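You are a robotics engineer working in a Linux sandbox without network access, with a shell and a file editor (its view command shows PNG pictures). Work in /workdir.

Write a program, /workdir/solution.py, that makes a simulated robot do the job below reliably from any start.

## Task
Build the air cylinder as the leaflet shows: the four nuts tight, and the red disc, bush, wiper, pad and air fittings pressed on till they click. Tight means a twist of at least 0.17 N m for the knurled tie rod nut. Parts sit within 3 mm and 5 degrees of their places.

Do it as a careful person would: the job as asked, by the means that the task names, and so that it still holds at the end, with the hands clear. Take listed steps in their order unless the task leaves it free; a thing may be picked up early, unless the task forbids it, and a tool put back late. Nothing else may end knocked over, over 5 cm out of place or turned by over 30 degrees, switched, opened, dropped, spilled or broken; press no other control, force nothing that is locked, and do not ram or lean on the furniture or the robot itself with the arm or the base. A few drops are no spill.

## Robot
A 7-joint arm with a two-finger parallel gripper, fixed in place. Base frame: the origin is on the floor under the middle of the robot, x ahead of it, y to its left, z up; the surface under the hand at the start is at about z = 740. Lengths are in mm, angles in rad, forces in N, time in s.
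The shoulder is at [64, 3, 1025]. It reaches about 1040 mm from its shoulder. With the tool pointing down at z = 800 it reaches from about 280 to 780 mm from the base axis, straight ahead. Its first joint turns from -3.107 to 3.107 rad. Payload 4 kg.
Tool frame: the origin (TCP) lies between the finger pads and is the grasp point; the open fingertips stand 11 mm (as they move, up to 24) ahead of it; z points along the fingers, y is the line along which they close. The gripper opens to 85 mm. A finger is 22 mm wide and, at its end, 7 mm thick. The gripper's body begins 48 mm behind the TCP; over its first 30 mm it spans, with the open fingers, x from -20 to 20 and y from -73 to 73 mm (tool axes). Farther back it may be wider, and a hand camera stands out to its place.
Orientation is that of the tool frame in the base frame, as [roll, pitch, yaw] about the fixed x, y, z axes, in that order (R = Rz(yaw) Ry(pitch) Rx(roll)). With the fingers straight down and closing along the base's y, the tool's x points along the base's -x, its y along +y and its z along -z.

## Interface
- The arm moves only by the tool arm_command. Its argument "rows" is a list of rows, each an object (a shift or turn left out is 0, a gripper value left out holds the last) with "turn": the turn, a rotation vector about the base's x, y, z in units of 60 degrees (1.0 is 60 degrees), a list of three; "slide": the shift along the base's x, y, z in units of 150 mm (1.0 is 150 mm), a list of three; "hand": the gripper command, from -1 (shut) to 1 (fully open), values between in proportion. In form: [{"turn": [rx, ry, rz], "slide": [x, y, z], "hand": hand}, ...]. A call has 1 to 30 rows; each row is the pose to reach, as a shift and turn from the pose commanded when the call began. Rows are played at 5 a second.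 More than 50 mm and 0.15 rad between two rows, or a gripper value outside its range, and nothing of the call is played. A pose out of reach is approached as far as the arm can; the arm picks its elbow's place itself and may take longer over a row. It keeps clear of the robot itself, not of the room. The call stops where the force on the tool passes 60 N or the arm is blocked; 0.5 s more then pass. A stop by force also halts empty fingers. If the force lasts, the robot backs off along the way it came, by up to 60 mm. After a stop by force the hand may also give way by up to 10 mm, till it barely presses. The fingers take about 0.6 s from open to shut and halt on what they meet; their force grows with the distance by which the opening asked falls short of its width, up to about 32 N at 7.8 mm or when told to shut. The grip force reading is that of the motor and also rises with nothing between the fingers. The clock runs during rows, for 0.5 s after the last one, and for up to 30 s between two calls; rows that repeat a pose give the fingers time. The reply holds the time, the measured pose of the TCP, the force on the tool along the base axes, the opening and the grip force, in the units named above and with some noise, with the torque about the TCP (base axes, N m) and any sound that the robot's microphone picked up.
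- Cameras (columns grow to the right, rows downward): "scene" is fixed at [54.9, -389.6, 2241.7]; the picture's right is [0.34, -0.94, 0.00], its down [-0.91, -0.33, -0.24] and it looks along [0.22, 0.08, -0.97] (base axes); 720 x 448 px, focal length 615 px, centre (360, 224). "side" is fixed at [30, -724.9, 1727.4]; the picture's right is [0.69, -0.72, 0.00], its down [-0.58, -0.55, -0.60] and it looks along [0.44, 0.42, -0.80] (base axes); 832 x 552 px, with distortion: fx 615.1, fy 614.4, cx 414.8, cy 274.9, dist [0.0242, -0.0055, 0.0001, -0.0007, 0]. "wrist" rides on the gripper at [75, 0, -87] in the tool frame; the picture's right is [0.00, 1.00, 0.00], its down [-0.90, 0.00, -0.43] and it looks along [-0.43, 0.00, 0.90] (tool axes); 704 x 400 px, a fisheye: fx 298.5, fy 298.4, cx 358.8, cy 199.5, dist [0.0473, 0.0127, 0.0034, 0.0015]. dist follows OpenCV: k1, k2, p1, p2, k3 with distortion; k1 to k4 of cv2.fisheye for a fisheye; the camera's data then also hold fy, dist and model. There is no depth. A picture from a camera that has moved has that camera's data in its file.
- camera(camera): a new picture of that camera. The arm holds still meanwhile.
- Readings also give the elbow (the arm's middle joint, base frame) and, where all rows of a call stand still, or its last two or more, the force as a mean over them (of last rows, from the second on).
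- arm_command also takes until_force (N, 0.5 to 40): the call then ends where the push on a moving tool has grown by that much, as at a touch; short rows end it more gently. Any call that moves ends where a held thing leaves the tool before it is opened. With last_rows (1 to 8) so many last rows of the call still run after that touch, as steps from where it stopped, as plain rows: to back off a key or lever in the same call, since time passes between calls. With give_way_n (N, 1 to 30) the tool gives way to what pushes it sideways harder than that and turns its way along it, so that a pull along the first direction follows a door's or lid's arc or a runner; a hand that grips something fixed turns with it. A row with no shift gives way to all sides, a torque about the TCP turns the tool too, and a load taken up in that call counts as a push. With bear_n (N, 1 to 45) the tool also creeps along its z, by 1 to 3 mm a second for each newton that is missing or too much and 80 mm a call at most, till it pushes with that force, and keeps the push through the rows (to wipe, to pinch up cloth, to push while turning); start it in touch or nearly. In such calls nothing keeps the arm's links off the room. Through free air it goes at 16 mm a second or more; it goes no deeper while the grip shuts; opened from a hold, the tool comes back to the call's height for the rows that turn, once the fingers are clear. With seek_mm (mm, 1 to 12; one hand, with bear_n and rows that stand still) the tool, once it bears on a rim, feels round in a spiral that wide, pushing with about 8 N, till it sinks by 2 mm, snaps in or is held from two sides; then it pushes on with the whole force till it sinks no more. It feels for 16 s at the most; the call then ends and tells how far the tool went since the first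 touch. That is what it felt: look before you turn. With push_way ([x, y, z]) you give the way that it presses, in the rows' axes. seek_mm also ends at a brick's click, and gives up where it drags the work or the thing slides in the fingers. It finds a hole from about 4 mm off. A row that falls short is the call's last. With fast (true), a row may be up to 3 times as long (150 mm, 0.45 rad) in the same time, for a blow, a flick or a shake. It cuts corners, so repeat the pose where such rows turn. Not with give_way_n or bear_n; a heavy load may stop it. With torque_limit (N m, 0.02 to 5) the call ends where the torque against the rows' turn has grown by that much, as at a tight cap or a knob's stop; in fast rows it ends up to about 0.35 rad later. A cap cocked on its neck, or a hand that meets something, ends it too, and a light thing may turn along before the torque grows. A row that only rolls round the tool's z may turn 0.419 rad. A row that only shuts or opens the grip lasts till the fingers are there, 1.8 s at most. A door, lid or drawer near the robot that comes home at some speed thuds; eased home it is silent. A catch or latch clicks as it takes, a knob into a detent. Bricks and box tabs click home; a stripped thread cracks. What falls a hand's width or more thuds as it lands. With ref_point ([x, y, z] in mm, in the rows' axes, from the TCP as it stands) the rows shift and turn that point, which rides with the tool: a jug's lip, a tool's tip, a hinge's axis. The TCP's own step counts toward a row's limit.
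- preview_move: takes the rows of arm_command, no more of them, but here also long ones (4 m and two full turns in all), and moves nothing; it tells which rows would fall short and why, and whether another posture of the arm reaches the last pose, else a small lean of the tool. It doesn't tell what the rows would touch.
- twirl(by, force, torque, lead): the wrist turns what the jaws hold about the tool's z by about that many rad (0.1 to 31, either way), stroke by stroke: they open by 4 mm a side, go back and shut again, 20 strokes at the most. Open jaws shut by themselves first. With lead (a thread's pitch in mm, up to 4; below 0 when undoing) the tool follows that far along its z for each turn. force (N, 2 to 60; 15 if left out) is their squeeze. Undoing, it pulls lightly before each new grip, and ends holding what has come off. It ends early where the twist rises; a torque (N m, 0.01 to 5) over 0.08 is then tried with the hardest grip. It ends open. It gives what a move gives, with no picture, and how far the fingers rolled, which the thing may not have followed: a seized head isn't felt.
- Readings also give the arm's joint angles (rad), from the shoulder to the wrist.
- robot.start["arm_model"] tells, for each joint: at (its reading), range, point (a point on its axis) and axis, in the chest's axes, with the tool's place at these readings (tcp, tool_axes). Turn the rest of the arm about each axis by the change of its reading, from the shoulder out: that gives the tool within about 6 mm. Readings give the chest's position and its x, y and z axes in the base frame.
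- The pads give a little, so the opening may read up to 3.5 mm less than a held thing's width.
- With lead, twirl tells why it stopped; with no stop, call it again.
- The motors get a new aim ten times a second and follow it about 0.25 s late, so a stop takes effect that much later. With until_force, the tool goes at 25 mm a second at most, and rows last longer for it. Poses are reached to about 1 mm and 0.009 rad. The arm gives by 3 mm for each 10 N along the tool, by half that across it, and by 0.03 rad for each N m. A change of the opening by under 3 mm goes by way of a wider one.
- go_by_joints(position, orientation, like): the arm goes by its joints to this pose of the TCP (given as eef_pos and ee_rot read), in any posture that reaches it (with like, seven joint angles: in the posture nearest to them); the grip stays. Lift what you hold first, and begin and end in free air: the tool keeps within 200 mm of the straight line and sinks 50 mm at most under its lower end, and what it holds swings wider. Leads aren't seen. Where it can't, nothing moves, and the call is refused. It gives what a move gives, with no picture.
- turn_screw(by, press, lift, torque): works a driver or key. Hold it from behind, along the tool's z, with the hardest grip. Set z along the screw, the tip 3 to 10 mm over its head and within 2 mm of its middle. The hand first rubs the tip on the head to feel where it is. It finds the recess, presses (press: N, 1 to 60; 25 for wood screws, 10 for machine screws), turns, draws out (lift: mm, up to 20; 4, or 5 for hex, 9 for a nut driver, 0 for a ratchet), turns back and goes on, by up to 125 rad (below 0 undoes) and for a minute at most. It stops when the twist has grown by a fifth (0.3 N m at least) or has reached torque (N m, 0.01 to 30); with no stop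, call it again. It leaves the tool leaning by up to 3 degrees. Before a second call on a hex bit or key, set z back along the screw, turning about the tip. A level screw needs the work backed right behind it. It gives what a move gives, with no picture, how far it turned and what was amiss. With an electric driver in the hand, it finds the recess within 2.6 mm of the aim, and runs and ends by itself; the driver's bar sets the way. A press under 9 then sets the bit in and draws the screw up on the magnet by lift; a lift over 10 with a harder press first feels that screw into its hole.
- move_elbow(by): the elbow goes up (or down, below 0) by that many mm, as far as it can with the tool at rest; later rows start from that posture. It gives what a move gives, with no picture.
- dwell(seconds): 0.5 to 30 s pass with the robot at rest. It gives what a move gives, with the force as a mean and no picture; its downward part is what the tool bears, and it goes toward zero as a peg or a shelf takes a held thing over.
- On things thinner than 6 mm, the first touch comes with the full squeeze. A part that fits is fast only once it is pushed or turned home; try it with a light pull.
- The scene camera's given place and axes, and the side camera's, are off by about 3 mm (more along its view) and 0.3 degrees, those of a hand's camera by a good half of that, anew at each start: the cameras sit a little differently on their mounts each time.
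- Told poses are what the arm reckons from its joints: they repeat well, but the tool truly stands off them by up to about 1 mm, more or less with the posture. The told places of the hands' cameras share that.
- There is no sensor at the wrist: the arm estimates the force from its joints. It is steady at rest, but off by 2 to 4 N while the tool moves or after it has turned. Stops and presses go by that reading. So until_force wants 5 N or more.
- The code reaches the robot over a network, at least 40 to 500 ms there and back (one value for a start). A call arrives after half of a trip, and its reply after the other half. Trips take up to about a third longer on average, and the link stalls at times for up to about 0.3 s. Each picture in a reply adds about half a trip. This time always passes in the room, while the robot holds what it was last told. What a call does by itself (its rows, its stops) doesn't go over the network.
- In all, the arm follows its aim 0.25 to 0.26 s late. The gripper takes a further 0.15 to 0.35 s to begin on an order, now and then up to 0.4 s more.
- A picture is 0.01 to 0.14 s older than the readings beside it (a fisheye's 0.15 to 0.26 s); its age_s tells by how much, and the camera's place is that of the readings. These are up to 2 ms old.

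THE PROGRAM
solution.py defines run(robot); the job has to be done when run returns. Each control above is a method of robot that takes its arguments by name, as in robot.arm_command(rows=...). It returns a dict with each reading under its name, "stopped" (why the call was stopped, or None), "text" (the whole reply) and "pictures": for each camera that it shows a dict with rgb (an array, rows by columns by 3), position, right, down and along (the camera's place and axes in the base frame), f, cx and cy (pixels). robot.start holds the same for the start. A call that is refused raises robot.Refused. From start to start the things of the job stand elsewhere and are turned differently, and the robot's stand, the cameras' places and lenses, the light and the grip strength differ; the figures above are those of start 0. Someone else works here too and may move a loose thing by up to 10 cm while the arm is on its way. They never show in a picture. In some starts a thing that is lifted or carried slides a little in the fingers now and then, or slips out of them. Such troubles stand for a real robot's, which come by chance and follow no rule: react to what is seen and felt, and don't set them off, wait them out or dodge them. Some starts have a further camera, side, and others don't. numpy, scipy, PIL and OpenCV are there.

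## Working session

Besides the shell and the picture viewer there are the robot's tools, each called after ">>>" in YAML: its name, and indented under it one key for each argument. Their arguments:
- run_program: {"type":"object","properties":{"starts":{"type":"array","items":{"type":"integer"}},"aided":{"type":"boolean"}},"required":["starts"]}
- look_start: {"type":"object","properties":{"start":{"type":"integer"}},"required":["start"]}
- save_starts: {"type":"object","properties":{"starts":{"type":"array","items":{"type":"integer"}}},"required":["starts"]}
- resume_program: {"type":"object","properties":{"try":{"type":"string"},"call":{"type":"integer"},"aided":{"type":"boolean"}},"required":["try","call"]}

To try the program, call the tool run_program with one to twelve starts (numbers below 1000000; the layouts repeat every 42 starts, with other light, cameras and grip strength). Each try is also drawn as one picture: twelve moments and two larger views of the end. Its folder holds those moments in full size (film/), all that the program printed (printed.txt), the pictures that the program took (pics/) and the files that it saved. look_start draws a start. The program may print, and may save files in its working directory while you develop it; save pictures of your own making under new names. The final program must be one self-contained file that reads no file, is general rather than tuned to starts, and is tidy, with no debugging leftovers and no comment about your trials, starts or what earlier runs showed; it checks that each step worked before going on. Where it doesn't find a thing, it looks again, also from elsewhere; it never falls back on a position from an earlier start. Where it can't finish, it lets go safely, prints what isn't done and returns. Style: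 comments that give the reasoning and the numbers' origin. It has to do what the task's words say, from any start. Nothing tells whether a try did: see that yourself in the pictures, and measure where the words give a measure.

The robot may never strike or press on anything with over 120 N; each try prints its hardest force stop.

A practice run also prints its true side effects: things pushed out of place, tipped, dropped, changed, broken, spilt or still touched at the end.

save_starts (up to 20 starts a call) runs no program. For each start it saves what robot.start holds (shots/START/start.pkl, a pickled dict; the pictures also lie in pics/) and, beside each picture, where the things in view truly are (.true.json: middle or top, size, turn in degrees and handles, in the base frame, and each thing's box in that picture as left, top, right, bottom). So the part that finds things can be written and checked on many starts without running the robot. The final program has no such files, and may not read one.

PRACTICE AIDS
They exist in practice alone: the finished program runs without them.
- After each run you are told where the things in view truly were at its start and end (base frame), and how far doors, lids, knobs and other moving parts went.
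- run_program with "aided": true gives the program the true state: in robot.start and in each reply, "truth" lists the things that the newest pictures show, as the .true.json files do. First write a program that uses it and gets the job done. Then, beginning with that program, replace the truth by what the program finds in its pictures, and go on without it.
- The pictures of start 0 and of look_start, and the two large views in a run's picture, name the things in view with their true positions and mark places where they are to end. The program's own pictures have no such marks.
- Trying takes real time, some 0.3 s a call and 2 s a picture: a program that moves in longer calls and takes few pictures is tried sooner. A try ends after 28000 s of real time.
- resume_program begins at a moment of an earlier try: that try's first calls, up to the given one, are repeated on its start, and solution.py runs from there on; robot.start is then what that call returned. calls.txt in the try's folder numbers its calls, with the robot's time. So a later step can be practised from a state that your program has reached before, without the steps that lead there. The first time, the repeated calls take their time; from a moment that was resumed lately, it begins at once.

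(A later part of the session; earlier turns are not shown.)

```bash
cd /workdir && sed -n 1960,2306p solution.py
```

```text
        raise Setback(f"the {shape.name} does not go home")

    def fetch(self, step):
        """Gets the part into the fingers as the step needs it. One that is far off or lies on its
        side is first moved to a handier place."""
        for _ in range(5):
            if not self.shape:
                self.tidy_posture()
                self.pick(self.locate(step.shape), step.misfit)
            if not step.misfit(self.held):
                return
            self.put_down()
        raise Setback(f"no fitting grip was found on the {step.shape.name}")

    def place(self, step, height):
        """The part's pose on its way in. The head's lug points away from the base's."""
        return self.bench.fixture * Pose([*step.spot, height], rot(-UP * np.pi / 2))

    def choose_yaw(self, step):
        """The hand's yaw for putting a part in: square to the fixture, between the tie rods."""
        if not step.shape.round:
            return 0

        def cost(yaw):
            tool = self.carrying(step, step.release, yaw)
            reach = self.posture(self.carrying(step, step.hover, yaw)) is not None
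            return (self.hand_cost(tool, [step.shape.width + PLAY], self.bench.solids(), 30)
                    + 0.1 * self.turning(tool) if reach else np.inf)
        yaws = heading(self.bench.fixture.axes[:, 0]) + np.pi / 2 * np.arange(-1, 3)
        yaw = min(yaws, key=cost)
        if cost(yaw) == np.inf:
            self.put_down()
            raise Setback(f"the {step.shape.name} can't be put in as it is held")
        return yaw

    def carrying(self, step, height, yaw):
        """The tool's pose that has the held part upright at this height over its place."""
        place = self.place(step, height)
        tool = place * self.held.inverse()
        return tool.turned(UP * (yaw - yaw_and_lean(tool.axes)[0]) * step.shape.round, place.pos)

    def foot(self):
        return self.tool.out(self.held.pos)[2] - self.bench.z

    def deep_enough(self, step):
        """A part that has slid up in the fingers can't get down to its height of release, as the
        palm, 48 mm behind the TCP, meets the rod's end first."""
        palm_gap = self.tool.pos[2] + 48 - self.bench.z - 164
        return self.foot() < step.release + 2.5 or (step.shape in SLIDING and palm_gap < 2.5)

    def insert(self, step):
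        """Lowers the held part into its place. Where it meets a rim, the hand feels round."""
        yaw, snaps = self.choose_yaw(step), self.snaps
        aside = self.bench.fixture.axes[:, 1] * step.swerve
        self.way_out = None
        self.travel(self.carrying(step, step.hover, yaw).shifted(aside))
        self.check_hold()
        if step.misfit(self.held):
            raise Setback(f"the {step.shape.name} has turned in the fingers")
        self.way_out = self.aim.pos
        self.move(self.carrying(step, step.hover - 3, yaw).shifted(aside))
        above = self.carrying(step, step.entry + 3, yaw)
        if not self.touch(above):
            self.settle(above)
        goal = self.carrying(step, step.release - 5 * (step.shape in SET_DOWN), yaw)
        self.touch(goal, step=3)
        for force in (6, 6, 6, 9, 12, 12):
            if self.opening < step.shape.width - 6:
                raise Setback(f"the {step.shape.name} slipped out of the fingers")
            if self.snaps > snaps or self.deep_enough(step):
                self.holds[step] = self.tool.shifted(UP * (step.seat - self.foot())), self.held
                return
            if not self.feel_for_hole(goal.axes):
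                break
            self.touch(Pose(at_height(self.tool.pos, goal.pos[2]), goal.axes), force, 3)
        self.move(self.carrying(step, max(self.foot(), step.entry) + 5, yaw), 10)
        self.back_out()
        self.put_down()  # a new grip may be truer
        raise Setback(f"the {step.shape.name} does not go in")

    def back_out(self):
        if self.way_out is not None:
            self.move(Pose(self.way_out, self.aim.axes), 25)
            self.way_out = None

    def withdraw(self):
        if self.shape:
            self.let_go()
        self.back_out()

    def reach_nut(self, step, foot):
        self.tidy_posture()
        pos = self.place(step, foot + NUT.tips + tip_ahead(NUT.width)).pos
        pose = Pose(pos, hand_axes(self.bearing(pos) + 2.6))
        self.travel(pose.backed(25), NUT.width + 8)
        self.way_out = self.aim.pos
        if self.touch(pose):
            self.withdraw()
            raise Setback("the fingers did not get round a nut")

    def run_down(self, step, foot):
        """Spins a nut down until it just meets the head. Tightened alone, it would tilt the head.
        The strokes use nearly all of the last joint's range; the thread's pitch is 1.25 mm."""
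        pos, yaw = self.aim.pos, self.coordinates(self.aim)[3]
        first, last = self.bearing(pos) + vec(2.85, -2.85)
        sink = 1.25 / (2 * np.pi)
        left = (min(foot, step.release) - step.seat) / sink
        self.shape = self.held = None
        while left > 0.3:
            self.set_opening(NUT.width - 10)
            if self.opening < NUT.width - 4:
                self.set_opening(NUT.width + 7)
                break
            turn = np.clip(yaw - last, 0, left)
            self.spin([Pose(pos - UP * sink * a, hand_axes(yaw - a))
                       for a in np.linspace(0, turn, int(turn / 0.42) + 2)[1:]])
            pos, yaw, left = pos - UP * sink * turn, yaw - turn, left - turn
            self.set_opening(NUT.width + 7)
            if left > 0.3:
                back = min(first - yaw, left)
                self.spin([Pose(pos, hand_axes(yaw + a))
                           for a in np.linspace(0, back, int(back / 0.42) + 2)[1:]])
                yaw += back

    def spin(self, poses):
        if not self.play(poses + poses[-1:], fast=True):
            self.set_opening(NUT.width + 7)
            raise Setback("the wrist did not get round")

    def tighten(self, step):
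        """Turns a nut until the wrist feels 0.19 N m. A weak grip slips at little more, and may
        do so before that is felt; three goes are more than the thread has left."""
        for _ in range(3):
            self.reach_nut(step, step.seat)
            self.twirl(by=7, force=60, torque=0.19, lead=1.25)
            tight = "rose to the torque" in self.stopped
            self.withdraw()
            if tight:
                return
        print("A nut is down and was turned with the hardest grip, but its twist was not felt.")

    def retighten(self, step):
        """Each nut takes some load off those before it, so all are gone over again, with the
        hardest grip, until the fingers slip on the knurl."""
        self.reach_nut(step, step.seat)
        self.set_opening(0)
        gripped = abs(self.opening - NUT.width) < 3.5
        self.play(self.line(self.aim.turned(-1.2 * UP, self.aim.pos)))
        self.set_opening(NUT.width + 8)
        self.withdraw()
        if not gripped:
            raise Setback("the fingers did not get hold of a nut")

    def fingertips(self, step):
        """The poses, and the opening, with which the fingertips rest on a part that is home. They
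        stand astride the rod. Deep down they lean out over a tie rod, so that the palm passes
        the rod's end; at the base's port they lean away from the head."""
        shape, poses = step.shape, []
        opening = max(21, 2 * shape.bore + 1) if shape.bore else 0
        ways, lean, out = np.arange(4) * np.pi / 2, 0, 0
        if shape in (RED, YELLOW):
            ways, lean, out, opening = ways + np.pi / 4, 0.5, 11, 22
        elif step.swerve:
            ways, lean, out = [np.pi / 2], 0.4, 3
        for way in ways:
            for side in (1, -1) if lean else (1,):
                axes = hand_axes(way + np.pi * (side < 0), [0, side * lean, 0])
                top = vec(*step.spot, step.seat + shape.height) + out * level(way)
                corner = axes @ [11 * side * bool(lean), 0, tip_ahead(opening)]
                poses.append(self.bench.fixture * Pose(top - corner, axes))
        poses = [p for p in poses if all(self.posture(p.backed(b)) is not None for b in (0, 90))]
        return sorted(poses, key=self.turning), opening

    def press_home(self, step, attempt):
        """Presses on a part from above, harder and harder if a click is to come."""
        if step.shape is WIPER and step in self.pulled_off:
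            # A loose bush may hang on the wiper, and it clicks only if it is pushed itself.
            self.pulled_off.remove(step)
            self.grip_again(OUTSIDE[0])
            self.touch(self.aim.shifted(-6 * UP), 8, 2)
            self.withdraw()
            if self.pops or not self.loose():
                return
        poses, opening = self.fingertips(step)
        if not poses:
            raise Defeat(f"the {step.shape.name} is out of reach for pressing")
        pose = poses[attempt % len(poses)]
        self.travel(pose.backed(45), opening)
        self.settle(pose.backed(45))
        self.way_out = self.aim.pos
        self.touch(pose.shifted(UP * 4))
        for force in (8, 14, 24) if step.shape in CLICKING else (8,):
            self.touch(pose.shifted(-UP * 0.7 * force), force, 2)  # the arm gives 0.6 mm per N
            if self.pops or not self.loose():
                break
        self.play([pose.shifted(UP * 4)])

    def loose(self):
        """How many of the parts that must click are in their places but not fast."""
        fast = self.snaps - self.pops
        return max(0, sum(step.shape in CLICKING for step in self.bench.built) - fast)

    def undo(self):
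        """A part that has sprung loose looks as before, and clicks again only once it has been
        right off. So the parts are pulled off, the last first, until one comes without a pop."""
        for step in OUTSIDE[::-1]:
            if step in self.bench.built and self.loose():
                if self.shape:
                    self.put_down()
                self.pull_off(step)
        if self.loose():
            print("Not done: the red disc may have sprung loose, and is out of reach.")
        self.snaps, self.pops = self.snaps - self.pops + self.loose(), 0
        raise Setback("a part keeps springing loose")

    def grip_again(self, step):
        grip, held = self.holds[step]
        away = grip.shifted(self.bench.fixture.axes @ [0, step.swerve, step.hover - step.seat])
        self.travel(away, step.shape.width + PLAY)
        self.way_out = away.pos
        self.touch(grip.shifted(UP * 15))
        self.settle(grip.shifted(UP * 15))
        self.touch(grip.shifted(UP * 1.5))  # clear of the part below
        self.set_opening(step.shape.width - 14)
        self.shape, self.held, self.picked_at = step.shape, held.backed(1.5), grip.pos

    def pull_off(self, step):
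        self.grip_again(step)
        del self.bench.built[step]
        self.pulled_off.add(step)
        if (self.fit, step) not in self.jobs:
            self.jobs.insert(0, (self.fit, step))
        self.move(self.aim.shifted(UP * (step.entry + 3 - step.seat)), 4)
        self.back_out()

    def seen_on_cylinder(self, step, views, least):
        """The part's pose relative to its seat, or None if it isn't on the cylinder."""
        shape, seat = step.shape, self.place(step, step.seat)
        top = step.seat + shape.height
        posts = [(spot, 4.5, 131) for spot in TIE_RODS] + [((0, 0), 8.5, 164)] * (step.seat > 32)
        for view in views:
            for spot, radius, end in posts:
                if end > top:
                    view.hide(self.bench.fixture.out(np.r_[circle(radius, top, spot)[0],
                                                           circle(radius, end, spot)[0]]))
        heights = np.outer(np.arange(step.hover - step.seat), UP)
        guess = best_guess(shape, [seat], heights, views, True)
        if shape in (BLUE, BROWN):  # their bores are wider than the rod, so they can lie askew
            tilted = [seat.turned(level(a + np.pi / 2) * tilt, seat.pos).shifted(level(a) * out)
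                      for a in np.arange(12) * np.pi / 6
                      for tilt, out in ((0.3, 1.5), (0.35, 4), (0, 5))]
            guess = best_guess(shape, [guess] + tilted, np.outer(range(0, 13, 2), UP), views, True)
            pose = refine(shape, guess, views, (3, 3, 3), 0.1)
        else:
            pose = refine(shape, guess, views, (0.5, 0.5, 5), 0.02)
        score = likeness(shape, pose, views, cluttered=True)[0]
        return pose.shifted(-seat.pos) if score > least else None

    def inspect(self, step, least):
        """Looks for the part on the cylinder; unless it is plainly home, from two sides."""
        views = [self.look()]
        off = self.seen_on_cylinder(step, views, least)
        if off is None or not is_home(off):
            yaw = self.coordinates(self.aim)[3]
            yaw -= np.pi / 2 * np.sign(yaw - self.bearing(self.aim.pos))
            self.travel(Pose(self.place(step, 215).pos, hand_axes(yaw)), 70)
            off = self.seen_on_cylinder(step, views + [self.look()], least)
        return off

    def leaning_tips(self, side, radius, height, edge):
        """The pose for reaching down beside the rod from the fixture's +y or -y side: the shut
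        fingers lean so that the palm passes the rod's end. It puts the tips' lowest edge (-1) or
        their innermost (1) at that radius and height."""
        axes = hand_axes(0, [-0.64 * side, 0, 0])
        point = axes @ [0, 7 * side * edge, tip_ahead(0)]
        return self.bench.fixture * Pose(vec(0, side * radius, height) - point, axes)

    def turn_rod(self, turn):
        """Turns the rod by its end, and tells whether it was there. Among the tie rods, touch is
        surer than sight for that."""
        grip = self.bench.fixture * Pose(UP * 158, hand_axes(-turn))
        self.travel(grip.backed(45), ROD.width + PLAY)
        there = not self.touch(grip)
        if there:
            self.set_opening(ROD.width - 8)
            there = self.opening > ROD.width - 5
            self.move(grip.turned(UP * turn, grip.pos))
            self.set_opening(ROD.width + PLAY)
        self.move(self.aim.backed(45))
        return there

    def coax_ring(self, step, off, press):
        """A ring that falls onto the piston's hub may hang there askew. The rod is turned so that
        the side that juts out faces a gap between the tie rods, and that side is pushed in;
        or else the high side opposite is pressed down."""
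        shape, fixture = step.shape, self.bench.fixture
        way = fixture.axes.T @ (off.out(UP * shape.height / 2) + 6 * off.axis)
        side = np.sign(way[1])
        turn = wrap(side * np.pi / 2 - heading(way))
        if abs(turn) > 0.25:
            self.turn_rod(turn)
        if press:
            end = self.leaning_tips(-side, 20, step.seat + shape.height - 2, -1)
            start = end.shifted(UP * 24)
        else:
            rim = off.out(UP * shape.height / 2)[2] - shape.radius * norm(off.axis[:2])
            end = self.leaning_tips(side, shape.radius - 1.5, step.seat + max(rim, 3), 1)
            start = end.shifted(fixture.axes[:, 1] * side * 12)
        self.travel(start.backed(50), 0)
        self.move(start.backed(10), 20)
        self.touch(start)
        self.touch(end)
        self.follow(self.line(start) + self.line(start.backed(50), start=start))
        self.travel(fixture * Pose(UP * 205, hand_axes(0)), 70)

    def stand_back(self):
        """Puts down whatever is still held, if need be on the spot, and takes the hand clear."""
        try:
            if self.shape:
                self.back_out()
                self.put_down()
        except (Setback, Defeat):
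            self.way_out = self.aim.pos
            self.touch(Pose(at_height(self.aim.pos, self.bench.z), self.aim.axes))
        self.withdraw()
        self.travel(self.aloft(400, 340, 0), 85)


def is_home(off):
    """Fits are good to 1 mm and 0.1 rad; a part that has caught on something is off by far more."""
    return norm(off.pos[:2]) < 2 and off.pos[2] < 3 and angle_between(off.axis, UP) < 0.18


def run(robot):
    builder = Builder(robot)
    try:
        builder.get_bearings()
        builder.build()
    except Exception as trouble:  # whatever it is, the hand must still let go safely
        print(f"Stopped: {trouble}.")
        left = Counter(f"{action.__name__} {step.shape.name}" for action, step in builder.jobs)
        print("Not done: " + ", ".join(f"{job} ({count})" for job, count in left.items()) + ".")
    try:
        if builder.bench:
            builder.stand_back()
    except (Setback, Defeat) as trouble:
        print(f"The hand could not be taken clear: {trouble}.")
```

>>> run_program:
  starts: [125,126,127,128,129,130,131,132,133,134]

```text
start 125: the program ran to its end; ended at 1526 s after 564 calls; force stops 0; side effects: none; picture: runs/062_start125/film.png
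truly, at the start (base frame, mm): barrel seal middle [395.0, 573.0, 742.0], turned -68.0 degrees; piston rod middle [614.0, 22.0, 808.0], turned 6.0 degrees; piston seal middle [260.0, 676.0, 744.0], turned -54.0 degrees; sensor ring middle [366.0, 680.0, 743.0], turned -49.0 degrees; cushion ring middle [215.0, 606.0, 743.0], turned -28.0 degrees; cylinder barrel middle [467.0, 516.0, 772.0], turned 103.0 degrees; cylinder head middle [731.0, 232.0, 758.0], turned -98.0 degrees; retaining disc middle [241.0, 497.0, 752.0], turned -49.0 degrees; knurled tie rod nut middle [210.0, 360.0, 751.0], turned -108.0 degrees; knurled tie rod nut middle [419.0, 83.0, 751.0], turned -55.0 degrees; knurled tie rod nut middle [395.0, 206.0, 751.0], turned -166.0 degrees; knurled tie rod nut middle [596.0, 269.0, 751.0], turned 105.0 degrees; rod bush middle [544.0, 338.0, 752.0], turned -7.0 degrees; rod wiper ring middle [113.0, 653.0, 748.0], turned -53.0 degrees; pressure pad middle [137.0, 426.0, 752.0], turned -5.0 degrees; air fitting middle [522.0, 478.0, 755.0], turned 119.0 degrees
truly, at the end (base frame, mm): barrel seal middle [396.0, 397.0, 774.0], turned -68.0 degrees; piston rod middle [396.0, 396.0, 835.0], turned 6.0 degrees; piston seal middle [396.0, 396.0, 792.0], turned -57.0 degrees; sensor ring middle [396.0, 396.0, 799.0], turned -57.0 degrees; cushion ring middle [396.0, 396.0, 813.0], turned -41.0 degrees; cylinder barrel middle [396.0, 396.0, 808.0], turned 101.0 degrees; cylinder head middle [406.0, 386.0, 852.0], turned -45.0 degrees; retaining disc middle [396.0, 396.0, 806.0], turned -49.0 degrees; knurled tie rod nut middle [396.0, 438.0, 869.0], turned -119.0 degrees; knurled tie rod nut middle [354.0, 396.0, 869.0], turned -75.0 degrees; knurled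 tie rod nut middle [396.0, 354.0, 869.0], turned 169.0 degrees; knurled tie rod nut middle [438.0, 396.0, 869.0], turned 84.0 degrees; rod bush middle [396.0, 397.0, 866.0], turned 7.0 degrees; rod wiper ring middle [396.0, 397.0, 882.0], turned -90.0 degrees; pressure pad middle [396.0, 396.0, 903.0], turned -6.0 degrees; air fitting middle [437.0, 355.0, 863.0], turned 31.0 degrees

start 126: the program ran to its end; ended at 1397 s after 603 calls; force stops 0; side effects: none; picture: runs/062_start126/film.png
truly, at the start (base frame, mm): barrel seal middle [516.0, -39.0, 747.0], turned -99.0 degrees; piston rod middle [268.0, -316.0, 756.0], turned 75.0 degrees; piston seal middle [521.0, 56.0, 752.0], turned -94.0 degrees; sensor ring middle [627.0, 124.0, 743.0], turned -98.0 degrees; cushion ring middle [299.0, 27.0, 743.0], turned -77.0 degrees; cylinder barrel middle [582.0, -301.0, 772.0], turned 68.0 degrees; cylinder head middle [667.0, -541.0, 758.0], turned -14.0 degrees; retaining disc middle [430.0, -16.0, 752.0], turned -93.0 degrees; knurled tie rod nut middle [289.0, -271.0, 751.0], turned 57.0 degrees; knurled tie rod nut middle [591.0, -208.0, 751.0], turned -5.0 degrees; knurled tie rod nut middle [331.0, -169.0, 751.0], turned 103.0 degrees; knurled tie rod nut middle [275.0, -496.0, 751.0], turned -140.0 degrees; rod bush middle [279.0, -355.0, 752.0], turned -71.0 degrees; rod wiper ring middle [331.0, 147.0, 744.0], turned -101.0 degrees; pressure pad middle [337.0, -39.0, 752.0], turned -15.0 degrees; air fitting middle [505.0, -355.0, 755.0], turned -68.0 degrees
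truly, at the end (base frame, mm): barrel seal middle [460.0, -200.0, 774.0], turned -74.0 degrees; piston rod middle [460.0, -200.0, 835.0], turned -111.0 degrees; piston seal middle [460.0, -200.0, 792.0], turned -18.0 degrees; sensor ring middle [460.0, -200.0, 799.0], turned -103.0 degrees; cushion ring middle [460.0, -200.0, 813.0], turned -44.0 degrees; cylinder barrel middle [460.0, -200.0, 808.0], turned 67.0 degrees; cylinder head middle [460.0, -215.0, 852.0], turned -91.0 degrees; retaining disc middle [460.0, -200.0, 806.0], turned -92.0 degrees; knurled tie rod nut middle [490.0, -230.0, 869.0], turned 61.0 degrees; knurled tie rod nut middle [490.0, -170.0, 869.0], turned -29.0 degrees; knurled tie rod nut middle [430.0, -230.0, 869.0], turned 57.0 degrees; knurled tie rod nut middle [430.0, -170.0, 869.0], turned -132.0 degrees; rod bush middle [460.0, -200.0, 866.0], turned -42.0 degrees; rod wiper ring middle [460.0, -200.0, 882.0], turned -103.0 degrees; pressure pad middle [460.0, -200.0, 903.0], turned -45.0 degrees; air fitting middle [459.0, -258.0, 863.0], turned -54.0 degrees

start 127: the program ran to its end; ended at 1250 s after 556 calls; force stops 0; side effects: none; picture: runs/062_start127/film.png
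truly, at the start (base frame, mm): barrel seal middle [378.0, 499.0, 750.0], turned -45.0 degrees; piston rod middle [704.0, -43.0, 808.0], turned 175.0 degrees; piston seal middle [376.0, 615.0, 744.0], turned -65.0 degrees; sensor ring middle [326.0, 689.0, 743.0], turned -69.0 degrees; cushion ring middle [282.0, 514.0, 743.0], turned -23.0 degrees; cylinder barrel middle [640.0, 327.0, 772.0], turned -171.0 degrees; cylinder head middle [746.0, 165.0, 758.0], turned 39.0 degrees; retaining disc middle [311.0, 431.0, 752.0], turned -45.0 degrees; knurled tie rod nut middle [553.0, 411.0, 751.0], turned -64.0 degrees; knurled tie rod nut middle [495.0, 51.0, 751.0], turned 133.0 degrees; knurled tie rod nut middle [432.0, 160.0, 751.0], turned -141.0 degrees; knurled tie rod nut middle [461.0, 474.0, 751.0], turned 90.0 degrees; rod bush middle [371.0, 250.0, 752.0], turned 81.0 degrees; rod wiper ring middle [242.0, 633.0, 752.0], turned -67.0 degrees; pressure pad middle [45.0, 526.0, 752.0], turned 71.0 degrees; air fitting middle [527.0, 111.0, 755.0], turned -59.0 degrees
truly, at the end (base frame, mm): barrel seal middle [466.0, 326.0, 774.0], turned -45.0 degrees; piston rod middle [467.0, 325.0, 835.0], turned 106.0 degrees; piston seal middle [467.0, 325.0, 792.0], turned -134.0 degrees; sensor ring middle [466.0, 326.0, 799.0], turned -65.0 degrees; cushion ring middle [467.0, 325.0, 813.0], turned -117.0 degrees; cylinder barrel middle [466.0, 325.0, 808.0], turned -170.0 degrees; cylinder head middle [477.0, 315.0, 852.0], turned -46.0 degrees; retaining disc middle [467.0, 325.0, 806.0], turned -49.0 degrees; knurled tie rod nut middle [467.0, 368.0, 869.0], turned -103.0 degrees; knurled tie rod nut middle [509.0, 325.0, 869.0], turned 116.0 degrees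; knurled tie rod nut middle [467.0, 283.0, 869.0], turned -164.0 degrees; knurled tie rod nut middle [424.0, 325.0, 869.0], turned 76.0 degrees; rod bush middle [467.0, 326.0, 866.0], turned 94.0 degrees; rod wiper ring middle [467.0, 326.0, 882.0], turned -66.0 degrees; pressure pad middle [467.0, 325.0, 903.0], turned 72.0 degrees; air fitting middle [426.0, 366.0, 778.0], turned -58.0 degrees

start 128: the program ran to its end; ended at 1394 s after 528 calls; force stops 0; side effects: none; picture: runs/062_start128/film.png
truly, at the start (base frame, mm): barrel seal middle [449.0, 428.0, 750.0], turned -45.0 degrees; piston rod middle [553.0, -20.0, 808.0], turned 129.0 degrees; piston seal middle [430.0, 511.0, 744.0], turned -45.0 degrees; sensor ring middle [376.0, 579.0, 743.0], turned -43.0 degrees; cushion ring middle [251.0, 372.0, 743.0], turned -76.0 degrees; cylinder barrel middle [865.0, -23.0, 772.0], turned -133.0 degrees; cylinder head middle [754.0, 130.0, 758.0], turned 2.0 degrees; retaining disc middle [382.0, 361.0, 752.0], turned -45.0 degrees; knurled tie rod nut middle [529.0, 82.0, 751.0], turned -128.0 degrees; knurled tie rod nut middle [423.0, 163.0, 751.0], turned -70.0 degrees; knurled tie rod nut middle [508.0, 384.0, 751.0], turned 121.0 degrees; knurled tie rod nut middle [370.0, 127.0, 751.0], turned 33.0 degrees; rod bush middle [427.0, 235.0, 752.0], turned 12.0 degrees; rod wiper ring middle [315.0, 325.0, 744.0], turned -62.0 degrees; pressure pad middle [259.0, 263.0, 752.0], turned -155.0 degrees; air fitting middle [625.0, -76.0, 755.0], turned 55.0 degrees
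truly, at the end (base frame, mm): barrel seal middle [537.0, 254.0, 774.0], turned -45.0 degrees; piston rod middle [537.0, 255.0, 836.0], turned 128.0 degrees; piston seal middle [537.0, 254.0, 792.0], turned -115.0 degrees; sensor ring middle [537.0, 254.0, 799.0], turned -12.0 degrees; cushion ring middle [537.0, 255.0, 813.0], turned -118.0 degrees; cylinder barrel middle [537.0, 254.0, 808.0], turned -146.0 degrees; cylinder head middle [547.0, 244.0, 852.0], turned -45.0 degrees; retaining disc middle [537.0, 255.0, 806.0], turned -45.0 degrees; knurled tie rod nut middle [495.0, 255.0, 869.0], turned -127.0 degrees; knurled tie rod nut middle [537.0, 212.0, 869.0], turned -117.0 degrees; knurled tie rod nut middle [537.0, 297.0, 869.0], turned 29.0 degrees; knurled tie rod nut middle [580.0, 255.0, 869.0], turned 33.0 degrees; rod bush middle [537.0, 255.0, 866.0], turned 13.0 degrees; rod wiper ring middle [537.0, 255.0, 882.0], turned -62.0 degrees; pressure pad middle [537.0, 255.0, 903.0], turned -155.0 degrees; air fitting middle [496.0, 296.0, 778.0], turned 55.0 degrees

start 129: the program ran to its end; ended at 333 s after 178 calls; force stops 0; side effects: none; picture: runs/062_start129/film.png
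truly, at the start (base frame, mm): barrel seal middle [577.0, -49.0, 742.0], turned -92.0 degrees; piston rod middle [295.0, -81.0, 808.0], turned 48.0 degrees; piston seal middle [503.0, 145.0, 751.0], turned -62.0 degrees; sensor ring middle [612.0, 215.0, 743.0], turned -70.0 degrees; cushion ring middle [411.0, 129.0, 750.0], turned -82.0 degrees; cylinder barrel middle [524.0, -341.0, 772.0], turned -91.0 degrees; cylinder head middle [595.0, -465.0, 758.0], turned 103.0 degrees; retaining disc middle [422.0, 39.0, 752.0], turned -93.0 degrees; knurled tie rod nut middle [312.0, 87.0, 751.0], turned -2.0 degrees; knurled tie rod nut middle [432.0, -34.0, 751.0], turned -49.0 degrees; knurled tie rod nut middle [276.0, -376.0, 751.0], turned 75.0 degrees; knurled tie rod nut middle [271.0, -453.0, 751.0], turned 62.0 degrees; rod bush middle [358.0, -238.0, 752.0], turned -129.0 degrees; rod wiper ring middle [435.0, 195.0, 752.0], turned -99.0 degrees; pressure pad middle [353.0, 218.0, 752.0], turned 115.0 degrees; air fitting middle [347.0, -328.0, 755.0], turned 91.0 degrees
truly, at the end (base frame, mm): barrel seal middle [460.0, -149.0, 774.0], turned -92.0 degrees; piston rod middle [460.0, -150.0, 835.0], turned 49.0 degrees; piston seal middle [460.0, -150.0, 792.0], turned -43.0 degrees; sensor ring middle [460.0, -150.0, 799.0], turned -76.0 degrees; cushion ring middle [400.0, 309.0, 743.0], turned -35.0 degrees; cylinder barrel middle [524.0, -341.0, 772.0], turned -91.0 degrees; cylinder head middle [595.0, -465.0, 758.0], turned 103.0 degrees; retaining disc middle [460.0, -150.0, 806.0], turned -91.0 degrees; knurled tie rod nut middle [312.0, 87.0, 751.0], turned -2.0 degrees; knurled tie rod nut middle [432.0, -34.0, 751.0], turned -49.0 degrees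; knurled tie rod nut middle [276.0, -376.0, 751.0], turned 75.0 degrees; knurled tie rod nut middle [271.0, -453.0, 751.0], turned 62.0 degrees; rod bush middle [358.0, -238.0, 752.0], turned -129.0 degrees; rod wiper ring middle [435.0, 195.0, 752.0], turned -99.0 degrees; pressure pad middle [353.0, 218.0, 752.0], turned 115.0 degrees; air fitting middle [347.0, -328.0, 755.0], turned 91.0 degrees
Trying again to fit the cushion ring: the arm did not get through (out of reach).
Trying again to fit the cushion ring: the arm did not get through (out of reach).
Trying again to fit the cushion ring: the arm did not get through (out of reach).
Trying again to fit the cushion ring: the arm did not get through (out of reach).
Trying again to fit the cushion ring: the arm did not get through (out of reach).
Trying again to fit the cushion ring: the arm did not get through (out of reach).
Trying again to fit the cushion ring: the arm did not get through (out of reach).
Trying again to fit the cushion ring: the arm did not get through (out of reach).
Trying again to fit the cushion ring: the arm did not get through (out of reach).
Stopped: the arm did not get through (out of reach).
Not done: fit cushion ring (1), fit cylinder barrel (1), fit cylinder head (1), fit tie rod nut (4), tighten tie rod nut (4), retighten tie rod nut (4), fit rod bush (1), fit rod wiper ring (1), fit pressure pad (1), fit air fitting (2).
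The hand could not be taken clear: the arm did not get through (out of reach).

start 130: the program ran to its end; ended at 1357 s after 592 calls; force stops 0; side effects: none; picture: runs/062_start130/film.png
truly, at the start (base frame, mm): barrel seal middle [467.0, 566.0, 742.0], turned -44.0 degrees; piston rod middle [467.0, 140.0, 756.0], turned -7.0 degrees; piston seal middle [271.0, 648.0, 750.0], turned -43.0 degrees; sensor ring middle [321.0, 770.0, 743.0], turned -68.0 degrees; cushion ring middle [176.0, 517.0, 743.0], turned -37.0 degrees; cylinder barrel middle [773.0, 131.0, 772.0], turned -6.0 degrees; cylinder head middle [714.0, 271.0, 758.0], turned -54.0 degrees; retaining disc middle [311.0, 502.0, 752.0], turned -45.0 degrees; knurled tie rod nut middle [384.0, 236.0, 751.0], turned 50.0 degrees; knurled tie rod nut middle [269.0, 334.0, 751.0], turned 175.0 degrees; knurled tie rod nut middle [329.0, 394.0, 751.0], turned -170.0 degrees; knurled tie rod nut middle [634.0, 337.0, 751.0], turned 142.0 degrees; rod bush middle [544.0, 103.0, 752.0], turned 164.0 degrees; rod wiper ring middle [225.0, 495.0, 744.0], turned -46.0 degrees; pressure pad middle [392.0, 467.0, 752.0], turned -87.0 degrees; air fitting middle [556.0, 334.0, 755.0], turned 168.0 degrees
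truly, at the end (base frame, mm): barrel seal middle [467.0, 396.0, 774.0], turned -44.0 degrees; piston rod middle [467.0, 396.0, 835.0], turned 38.0 degrees; piston seal middle [466.0, 396.0, 792.0], turned 0.0 degrees; sensor ring middle [467.0, 396.0, 799.0], turned -19.0 degrees; cushion ring middle [467.0, 396.0, 813.0], turned -1.0 degrees; cylinder barrel middle [466.0, 396.0, 808.0], turned -14.0 degrees; cylinder head middle [477.0, 386.0, 852.0], turned -46.0 degrees; retaining disc middle [467.0, 396.0, 806.0], turned -46.0 degrees; knurled tie rod nut middle [467.0, 354.0, 869.0], turned 33.0 degrees; knurled tie rod nut middle [509.0, 396.0, 869.0], turned 151.0 degrees; knurled tie rod nut middle [467.0, 438.0, 869.0], turned 155.0 degrees; knurled tie rod nut middle [424.0, 396.0, 869.0], turned 170.0 degrees; rod bush middle [467.0, 396.0, 866.0], turned 180.0 degrees; rod wiper ring middle [467.0, 396.0, 882.0], turned -46.0 degrees; pressure pad middle [467.0, 396.0, 903.0], turned -88.0 degrees; air fitting middle [507.0, 355.0, 863.0], turned -39.0 degrees
Trying again to fit the tie rod nut: the arm did not get through (stopped in row 1: the held thing left the tool; the commanded pose is now the measured one).

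start 131: the program ran to its end; ended at 1283 s after 556 calls; force stops 0; side effects: none; picture: runs/062_start131/film.png
truly, at the start (base frame, mm): barrel seal middle [541.0, 212.0, 748.0], turned -89.0 degrees; piston rod middle [267.0, -35.0, 808.0], turned 24.0 degrees; piston seal middle [517.0, 308.0, 752.0], turned -98.0 degrees; sensor ring middle [613.0, 367.0, 743.0], turned -81.0 degrees; cushion ring middle [360.0, 158.0, 743.0], turned -99.0 degrees; cylinder barrel middle [364.0, 33.0, 772.0], turned -51.0 degrees; cylinder head middle [644.0, -298.0, 758.0], turned -131.0 degrees; retaining disc middle [425.0, 185.0, 752.0], turned -90.0 degrees; knurled tie rod nut middle [589.0, -21.0, 751.0], turned 29.0 degrees; knurled tie rod nut middle [249.0, -204.0, 751.0], turned 74.0 degrees; knurled tie rod nut middle [364.0, 210.0, 751.0], turned -5.0 degrees; knurled tie rod nut middle [344.0, -191.0, 751.0], turned 161.0 degrees; rod bush middle [328.0, -265.0, 752.0], turned -66.0 degrees; rod wiper ring middle [339.0, 260.0, 744.0], turned -116.0 degrees; pressure pad middle [259.0, -140.0, 752.0], turned -23.0 degrees; air fitting middle [523.0, -198.0, 755.0], turned -24.0 degrees
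truly, at the end (base frame, mm): barrel seal middle [460.0, 1.0, 774.0], turned -136.0 degrees; piston rod middle [460.0, 0.0, 835.0], turned 23.0 degrees; piston seal middle [460.0, 0.0, 792.0], turned -112.0 degrees; sensor ring middle [460.0, 0.0, 799.0], turned -74.0 degrees; cushion ring middle [460.0, 0.0, 813.0], turned -134.0 degrees; cylinder barrel middle [460.0, 0.0, 808.0], turned -66.0 degrees; cylinder head middle [460.0, -15.0, 852.0], turned -91.0 degrees; retaining disc middle [460.0, 0.0, 806.0], turned -89.0 degrees; knurled tie rod nut middle [490.0, 30.0, 869.0], turned -44.0 degrees; knurled tie rod nut middle [430.0, 30.0, 869.0], turned 18.0 degrees; knurled tie rod nut middle [430.0, -30.0, 869.0], turned -25.0 degrees; knurled tie rod nut middle [490.0, -30.0, 869.0], turned 132.0 degrees; rod bush middle [460.0, 0.0, 866.0], turned -66.0 degrees; rod wiper ring middle [460.0, 0.0, 882.0], turned -116.0 degrees; pressure pad middle [460.0, 0.0, 903.0], turned -10.0 degrees; air fitting middle [460.0, 58.0, 778.0], turned -23.0 degrees
Trying again to fit the cylinder barrel: the cylinder barrel could not be got between the fingers.

start 132: the program ran to its end; ended at 2141 s after 827 calls; force stops 0; side effects: none; picture: runs/062_start132/film.png
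truly, at the start (base frame, mm): barrel seal middle [405.0, 548.0, 746.0], turned -49.0 degrees; piston rod middle [482.0, 512.0, 808.0], turned -128.0 degrees; piston seal middle [290.0, 628.0, 750.0], turned -50.0 degrees; sensor ring middle [367.0, 712.0, 743.0], turned -19.0 degrees; cushion ring middle [203.0, 457.0, 743.0], turned -16.0 degrees; cylinder barrel middle [649.0, 291.0, 772.0], turned 9.0 degrees; cylinder head middle [815.0, 295.0, 758.0], turned 69.0 degrees; retaining disc middle [311.0, 502.0, 752.0], turned -45.0 degrees; knurled tie rod nut middle [455.0, 261.0, 751.0], turned -130.0 degrees; knurled tie rod nut middle [314.0, 320.0, 751.0], turned -92.0 degrees; knurled tie rod nut middle [374.0, 294.0, 751.0], turned -37.0 degrees; knurled tie rod nut middle [585.0, 100.0, 751.0], turned 167.0 degrees; rod bush middle [587.0, 485.0, 752.0], turned 37.0 degrees; rod wiper ring middle [221.0, 542.0, 744.0], turned -45.0 degrees; pressure pad middle [373.0, 197.0, 752.0], turned -149.0 degrees; air fitting middle [598.0, 402.0, 755.0], turned -178.0 degrees
truly, at the end (base frame, mm): barrel seal middle [467.0, 396.0, 774.0], turned -73.0 degrees; piston rod middle [467.0, 396.0, 835.0], turned -172.0 degrees; piston seal middle [467.0, 396.0, 792.0], turned -59.0 degrees; sensor ring middle [467.0, 396.0, 799.0], turned -21.0 degrees; cushion ring middle [467.0, 396.0, 813.0], turned -59.0 degrees; cylinder barrel middle [466.0, 396.0, 808.0], turned -147.0 degrees; cylinder head middle [477.0, 386.0, 852.0], turned -46.0 degrees; retaining disc middle [467.0, 396.0, 806.0], turned -59.0 degrees; knurled tie rod nut middle [424.0, 396.0, 869.0], turned 132.0 degrees; knurled tie rod nut middle [467.0, 354.0, 869.0], turned -106.0 degrees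; knurled tie rod nut middle [467.0, 438.0, 869.0], turned -82.0 degrees; knurled tie rod nut middle [509.0, 396.0, 869.0], turned 124.0 degrees; rod bush middle [467.0, 396.0, 866.0], turned 24.0 degrees; rod wiper ring middle [467.0, 396.0, 882.0], turned -138.0 degrees; pressure pad middle [467.0, 396.0, 903.0], turned -148.0 degrees; air fitting middle [507.0, 355.0, 863.0], turned -177.0 degrees
Trying again to fit the cushion ring: the arm did not get through (stopped in row 1: the held thing left the tool; the commanded pose is now the measured one).
Trying again to fit the cylinder barrel: the arm did not get through (stopped in row 7: the held thing left the tool; the commanded pose is now the measured one).
Trying again to fit the cylinder barrel: the cylinder barrel is not where it was.
Trying again to fit the tie rod nut: the arm did not get through (stopped in row 1: the held thing left the tool; the commanded pose is now the measured one).
Trying again to fit the air fitting: the arm did not get through (stopped in row 14: the held thing left the tool; the commanded pose is now the measured one).
Trying again to fit the air fitting: the air fitting can't be reached.
Trying again to fit the air fitting: the air fitting could not be got between the fingers.
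Trying again to fit the air fitting: the air fitting could not be got between the fingers.
Trying again to fit the air fitting: the air fitting could not be got between the fingers.
Trying again to fit the air fitting: the air fitting could not be got between the fingers.
Trying again to fit the air fitting: the air fitting could not be got between the fingers.
Trying again to fit the air fitting: the air fitting could not be got between the fingers.
Trying again to fit the air fitting: the air fitting could not be got between the fingers.
Stopped: the air fitting could not be got between the fingers.
Not done: fit air fitting (1).

start 133: the program ran to its end; ended at 1226 s after 510 calls; force stops 0; side effects: none; picture: runs/062_start133/film.png
truly, at the start (base frame, mm): barrel seal middle [457.0, 410.0, 749.0], turned -42.0 degrees; piston rod middle [708.0, 194.0, 808.0], turned -34.0 degrees; piston seal middle [498.0, 542.0, 744.0], turned -67.0 degrees; sensor ring middle [441.0, 601.0, 743.0], turned -7.0 degrees; cushion ring middle [326.0, 423.0, 751.0], turned -59.0 degrees; cylinder barrel middle [824.0, -81.0, 772.0], turned -147.0 degrees; cylinder head middle [557.0, -10.0, 758.0], turned -55.0 degrees; retaining disc middle [382.0, 361.0, 752.0], turned -45.0 degrees; knurled tie rod nut middle [434.0, 192.0, 751.0], turned 99.0 degrees; knurled tie rod nut middle [386.0, 271.0, 751.0], turned -78.0 degrees; knurled tie rod nut middle [251.0, 406.0, 751.0], turned -145.0 degrees; knurled tie rod nut middle [366.0, 180.0, 751.0], turned 136.0 degrees; rod bush middle [349.0, 239.0, 752.0], turned -55.0 degrees; rod wiper ring middle [241.0, 339.0, 744.0], turned -64.0 degrees; pressure pad middle [282.0, 221.0, 752.0],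 turned 17.0 degrees; air fitting middle [847.0, 133.0, 755.0], turned -15.0 degrees
truly, at the end (base frame, mm): barrel seal middle [537.0, 255.0, 774.0], turned -47.0 degrees; piston rod middle [537.0, 255.0, 835.0], turned -34.0 degrees; piston seal middle [537.0, 255.0, 792.0], turned -34.0 degrees; sensor ring middle [537.0, 255.0, 799.0], turned -3.0 degrees; cushion ring middle [537.0, 255.0, 813.0], turned -61.0 degrees; cylinder barrel middle [537.0, 255.0, 808.0], turned -145.0 degrees; cylinder head middle [547.0, 244.0, 852.0], turned -45.0 degrees; retaining disc middle [537.0, 255.0, 806.0], turned -46.0 degrees; knurled tie rod nut middle [537.0, 297.0, 869.0], turned 14.0 degrees; knurled tie rod nut middle [537.0, 212.0, 869.0], turned -73.0 degrees; knurled tie rod nut middle [495.0, 255.0, 869.0], turned -149.0 degrees; knurled tie rod nut middle [580.0, 255.0, 869.0], turned 130.0 degrees; rod bush middle [537.0, 255.0, 866.0], turned -28.0 degrees; rod wiper ring middle [537.0, 255.0, 882.0], turned -62.0 degrees; pressure pad middle [537.0, 255.0, 903.0], turned 16.0 degrees; air fitting middle [496.0, 296.0, 778.0], turned -31.0 degrees

start 134: the program ran to its end; ended at 1302 s after 578 calls; force stops 0; side effects: none; picture: runs/062_start134/film.png
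truly, at the start (base frame, mm): barrel seal middle [396.0, 546.0, 742.0], turned -49.0 degrees; piston rod middle [483.0, 119.0, 808.0], turned -38.0 degrees; piston seal middle [311.0, 569.0, 752.0], turned -44.0 degrees; sensor ring middle [258.0, 619.0, 751.0], turned -45.0 degrees; cushion ring middle [253.0, 469.0, 750.0], turned -51.0 degrees; cylinder barrel middle [510.0, 420.0, 772.0], turned -144.0 degrees; cylinder head middle [791.0, 184.0, 758.0], turned -142.0 degrees; retaining disc middle [311.0, 431.0, 752.0], turned -45.0 degrees; knurled tie rod nut middle [498.0, 523.0, 751.0], turned -54.0 degrees; knurled tie rod nut middle [600.0, 271.0, 751.0], turned -24.0 degrees; knurled tie rod nut middle [227.0, 359.0, 751.0], turned -66.0 degrees; knurled tie rod nut middle [320.0, 291.0, 751.0], turned 142.0 degrees; rod bush middle [733.0, 13.0, 752.0], turned 133.0 degrees; rod wiper ring middle [115.0, 456.0, 744.0], turned -75.0 degrees; pressure pad middle [290.0, 200.0, 752.0], turned 105.0 degrees; air fitting middle [403.0, 250.0, 755.0], turned 178.0 degrees
truly, at the end (base frame, mm): barrel seal middle [467.0, 325.0, 774.0], turned -62.0 degrees; piston rod middle [466.0, 325.0, 835.0], turned -95.0 degrees; piston seal middle [467.0, 325.0, 792.0], turned -99.0 degrees; sensor ring middle [467.0, 325.0, 799.0], turned -29.0 degrees; cushion ring middle [467.0, 325.0, 813.0], turned -86.0 degrees; cylinder barrel middle [467.0, 326.0, 808.0], turned -147.0 degrees; cylinder head middle [477.0, 315.0, 852.0], turned -45.0 degrees; retaining disc middle [466.0, 325.0, 806.0], turned -46.0 degrees; knurled tie rod nut middle [424.0, 325.0, 869.0], turned -110.0 degrees; knurled tie rod nut middle [467.0, 368.0, 869.0], turned -44.0 degrees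; knurled tie rod nut middle [509.0, 325.0, 869.0], turned -80.0 degrees; knurled tie rod nut middle [467.0, 283.0, 869.0], turned 122.0 degrees; rod bush middle [466.0, 325.0, 866.0], turned 150.0 degrees; rod wiper ring middle [466.0, 325.0, 882.0], turned -75.0 degrees; pressure pad middle [466.0, 325.0, 903.0], turned 103.0 degrees; air fitting middle [507.0, 284.0, 863.0], turned 132.0 degrees
```

```bash
cd /workdir
sed -n 140,178p runs/062_start129/calls.txt | tr '\n' ';'; echo; ls runs/062_start129/pics | tail -n 14 | tr '\n' ' '; echo; sed -n 640,827p runs/062_start132/calls.txt | grep -v arm_command | tr '\n' ';'; cat dev/devlog.py; cat dev/mk; ls dev
```

```text
140 274.0 s arm_command;141 278.0 s arm_command;142 279.0 s arm_command;143 280.0 s arm_command;144 282.4 s arm_command;145 284.1 s arm_command;146 284.9 s arm_command;147 286.1 s arm_command;148 292.1 s arm_command;149 292.2 s camera;150 296.6 s arm_command;151 296.7 s camera;152 299.1 s arm_command;153 300.4 s arm_command;154 301.6 s arm_command;155 305.4 s arm_command;156 308.0 s arm_command;157 309.4 s arm_command;158 310.4 s arm_command;159 312.1 s arm_command;160 313.1 s arm_command;161 314.3 s arm_command;162 315.3 s arm_command;163 316.6 s arm_command;164 317.7 s arm_command;165 318.9 s arm_command;166 319.9 s arm_command;167 321.1 s arm_command;168 322.0 s arm_command;169 323.2 s arm_command;170 324.2 s arm_command;171 325.3 s arm_command;172 326.3 s arm_command;173 327.4 s arm_command;174 328.4 s arm_command;175 329.6 s arm_command;176 330.6 s arm_command;177 331.8 s arm_command;178 333.4 s arm_command;
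137_wrist.json 137_wrist.png 147_wrist.json 147_wrist.png 149_wrist.json 149_wrist.png 152_wrist.json 152_wrist.png 157_wrist.json 157_wrist.png 177_wrist.json 177_wrist.png 180_wrist.json 180_wrist.png 
641 1543.8 s camera;643 1548.5 s camera;651 1566.1 s camera;653 1568.6 s camera;655 1571.0 s camera;657 1584.6 s camera;666 1629.5 s camera;668 1632.0 s camera;670 1634.5 s camera;672 1643.1 s camera;674 1655.8 s camera;676 1661.3 s camera;682 1674.6 s camera;684 1677.3 s camera;686 1679.8 s camera;688 1692.1 s camera;690 1704.9 s camera;692 1710.8 s camera;702 1742.2 s camera;704 1744.7 s camera;706 1747.1 s camera;708 1758.5 s camera;710 1770.6 s camera;712 1776.1 s camera;722 1805.6 s go_by_joints;724 1810.0 s camera;726 1813.3 s camera;728 1815.7 s camera;730 1825.8 s camera;732 1837.7 s camera;734 1844.1 s camera;744 1875.1 s camera;746 1877.7 s camera;748 1880.2 s camera;750 1891.2 s camera;752 1903.4 s camera;754 1909.1 s camera;764 1940.0 s go_by_joints;766 1944.2 s camera;768 1946.5 s camera;770 1948.9 s camera;772 1958.8 s camera;774 1971.0 s camera;776 1976.4 s camera;786 2006.6 s camera;788 2009.1 s camera;790 2011.6 s camera;792 2022.5 s camera;794 2034.5 s camera;796 2040.1 s camera;806 2070.5 s go_by_joints;808 2074.8 s camera;810 2078.1 s camera;812 2080.5 s camera;814 2093.2 s camera;816 2100.4 s camera;818 2105.6 s camera;# dev-only logging
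import builtins, pickle, time as _time
np.set_printoptions(precision=2,suppress=True,linewidth=200)
_log=open('log.txt','w')
def log(*a): builtins.print(*a,file=_log,flush=True)
_STD=('time_s','eef_pos','ee_rot','contact_force','torque','opening','grip_force','joint angles','elbow','chest','joints allow','mean force','hardest press','stops so far')
_call=Arm.call; NCALL=[0]; CUR=[None]
def _logged(self,control,**k):
    r=_call(self,control,**k); NCALL[0]+=1
    if control!='camera':
        y,l=yaw_and_lean(self.tool.axes)
        log('  #%d'%NCALL[0],control if control!='arm_command' else len(k['rows']),' '.join('%s=%s'%(a[:5],b) for a,b in k.items() if a not in('rows','like','position','orientation','push_way')),r['eef_pos'],'y%.2f l%.2f %.2f'%(y,l[0],l[1]),'F',r['contact_force'],'o',r['opening'],r['grip_force'],'el %d'%((self.elbow-self.shoulder)@level(self.bearing(self.wrist(self.tool))+np.pi/2)),'q5-7 %.1f %.1f %.1f'%tuple(self.joints[4:]),'t',r['time_s'],r['stopped'] or '',[l for l in r['text'].split('\n') if not l.startswith(_STD) and l!=r['stopped']] or '')
    else:
        from PIL import Image
        log('  #%d pic'%NCALL[0])
        p=dict(r['pictures'][k['camera']]); p['pose']=(self.tool.pos,self.tool.axes,self.opening); p['truth']=r.get('truth'); p['mount']=self.mount.copy()
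        p['held']=self.shape and (self.shape.name,self.held.pos,self.held.axes); p['fixture']=self.bench and (self.bench.fixture.pos,self.bench.fixture.axes); p['step']=CUR[0] and (INSIDE+NUTS+OUTSIDE).index(CUR[0])
        Image.fromarray(p.pop('rgb')).save('p%04d.png'%NCALL[0],compress_level=1); pickle.dump(p,open('p%04d.pkl'%NCALL[0],'wb'))
        ts=[t for t in r.get('truth') or [] if CUR[0] and CUR[0].shape.name in t['name']]
        if ts:
            t=min(ts,key=lambda t:norm((t['centre']-self.tool.pos)[:2]))
            log('    TRUTH',t['centre'],'fix',self.bench.fixture.into(np.array(t['centre']))[:2].round(1),'foot',t['foot_top_z'][0]-740,'tilt',t['tilt'],'yaw',t['yaw'])
    return r
Arm.call=_logged
STEPS=INSIDE+NUTS+OUTSIDE
def _state(b):
    P=lambda p:p and (p.pos,p.axes)
    S=lambda s:(P(s.pose),s.half)
    return dict(mount=b.mount,fixture=P(b.bench.fixture),leaflet=P(b.bench.leaflet),mat=b.bench.mat,low=[S(s) for s in b.bench.low],tall=[S(s) for s in b.bench.tall],items=[(i.shape.name,P(i.pose)) for i in b.bench.items],opening=b.opening_asked,to_do=[0]*len(b.jobs))
def _restore(b,d):
    if isinstance(d,str): d=pickle.load(open(d,'rb'))
    P=lambda p:p and Pose(*p)
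    S=lambda s:Solid(P(s[0]),s[1][:-1],-s[1][-1],s[1][-1]); N={s.name:s for s in PARTS}
    b.mount,b.opening_asked=d['mount'],d['opening']; e=b.bench=Bench.__new__(Bench)
    e.fixture,e.leaflet,e.mat=P(d['fixture']),P(d['leaflet']),d['mat']; e.z=e.fixture.pos[2]; e.low=[S(s) for s in d['low']]; e.tall=[S(s) for s in d['tall'][:6]]
    e.items=[Item(N[k],P(p),[]) for k,p in d['items']]; e.built={}; e.refuted=[]; e.first_items=[]; e.first_views=[]
    while len(b.jobs)>len(d['to_do'])+4*('left' in d and len(d['to_do'])>5): b.note_built(b.jobs.pop(0)[1])
    b.snaps=b.loose()
_T0=_time.time()
def _ins(self,action,step,upset):
    CUR[0]=step; n=25-len(self.jobs)
    if not upset: pickle.dump(_state(self),open('state%02d.pkl'%n,'wb')); log('JOB',n,action.__name__,step.shape.name,'after call',NCALL[0],'real %.0f'%(_time.time()-_T0))
Builder.begin=_ins
#!/bin/bash
cd /workdir/dev; cat src/*.py devlog.py "$@" > ../solution.py; python -m py_compile ../solution.py
au.py
base0.py
base1.py
crop.py
d1.py
d2.py
d3.py
d4.py
d5.py
d6.py
d7.py
d8.py
det.py
devlog.py
dr
e1.py
e10.py
e2.py
e3.py
e4.py
e5.py
e6.py
e7.py
e8.py
e9.py
ed.py
endchk.py
endfilm.py
exp.py
f1.py
fin
final_v1.py
final_v2.py
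final_v3.py
final_v4.py
final_v5.py
fp.py
h1.py
h2.py
h3.py
h4.py
h5.py
h6.py
h7.py
h8.py
h9.py
k1.py
k2.py
kin0.py
lc
lf
lg
lk
m1.py
m2.py
m3.py
m4.py
meas.py
mk
mont.py
n1.py
n2.py
n3.py
n4.py
n5.py
n6.py
n7.py
off.py
plan.py
r1.py
r2.py
sl
sm
src
src_old1
src_old2
src_old3
src_v2
src_v3
src_v4
t1.py
t2.py
t3.py
t4.py
t5.py
t6.py
t7.py
un.py
x1.py
x10.py
x11.py
x12.py
x13.py
x14.py
x15.py
x2.py
x3.py
x4.py
x5.py
x6.py
x7.py
x8.py
x9.py
```

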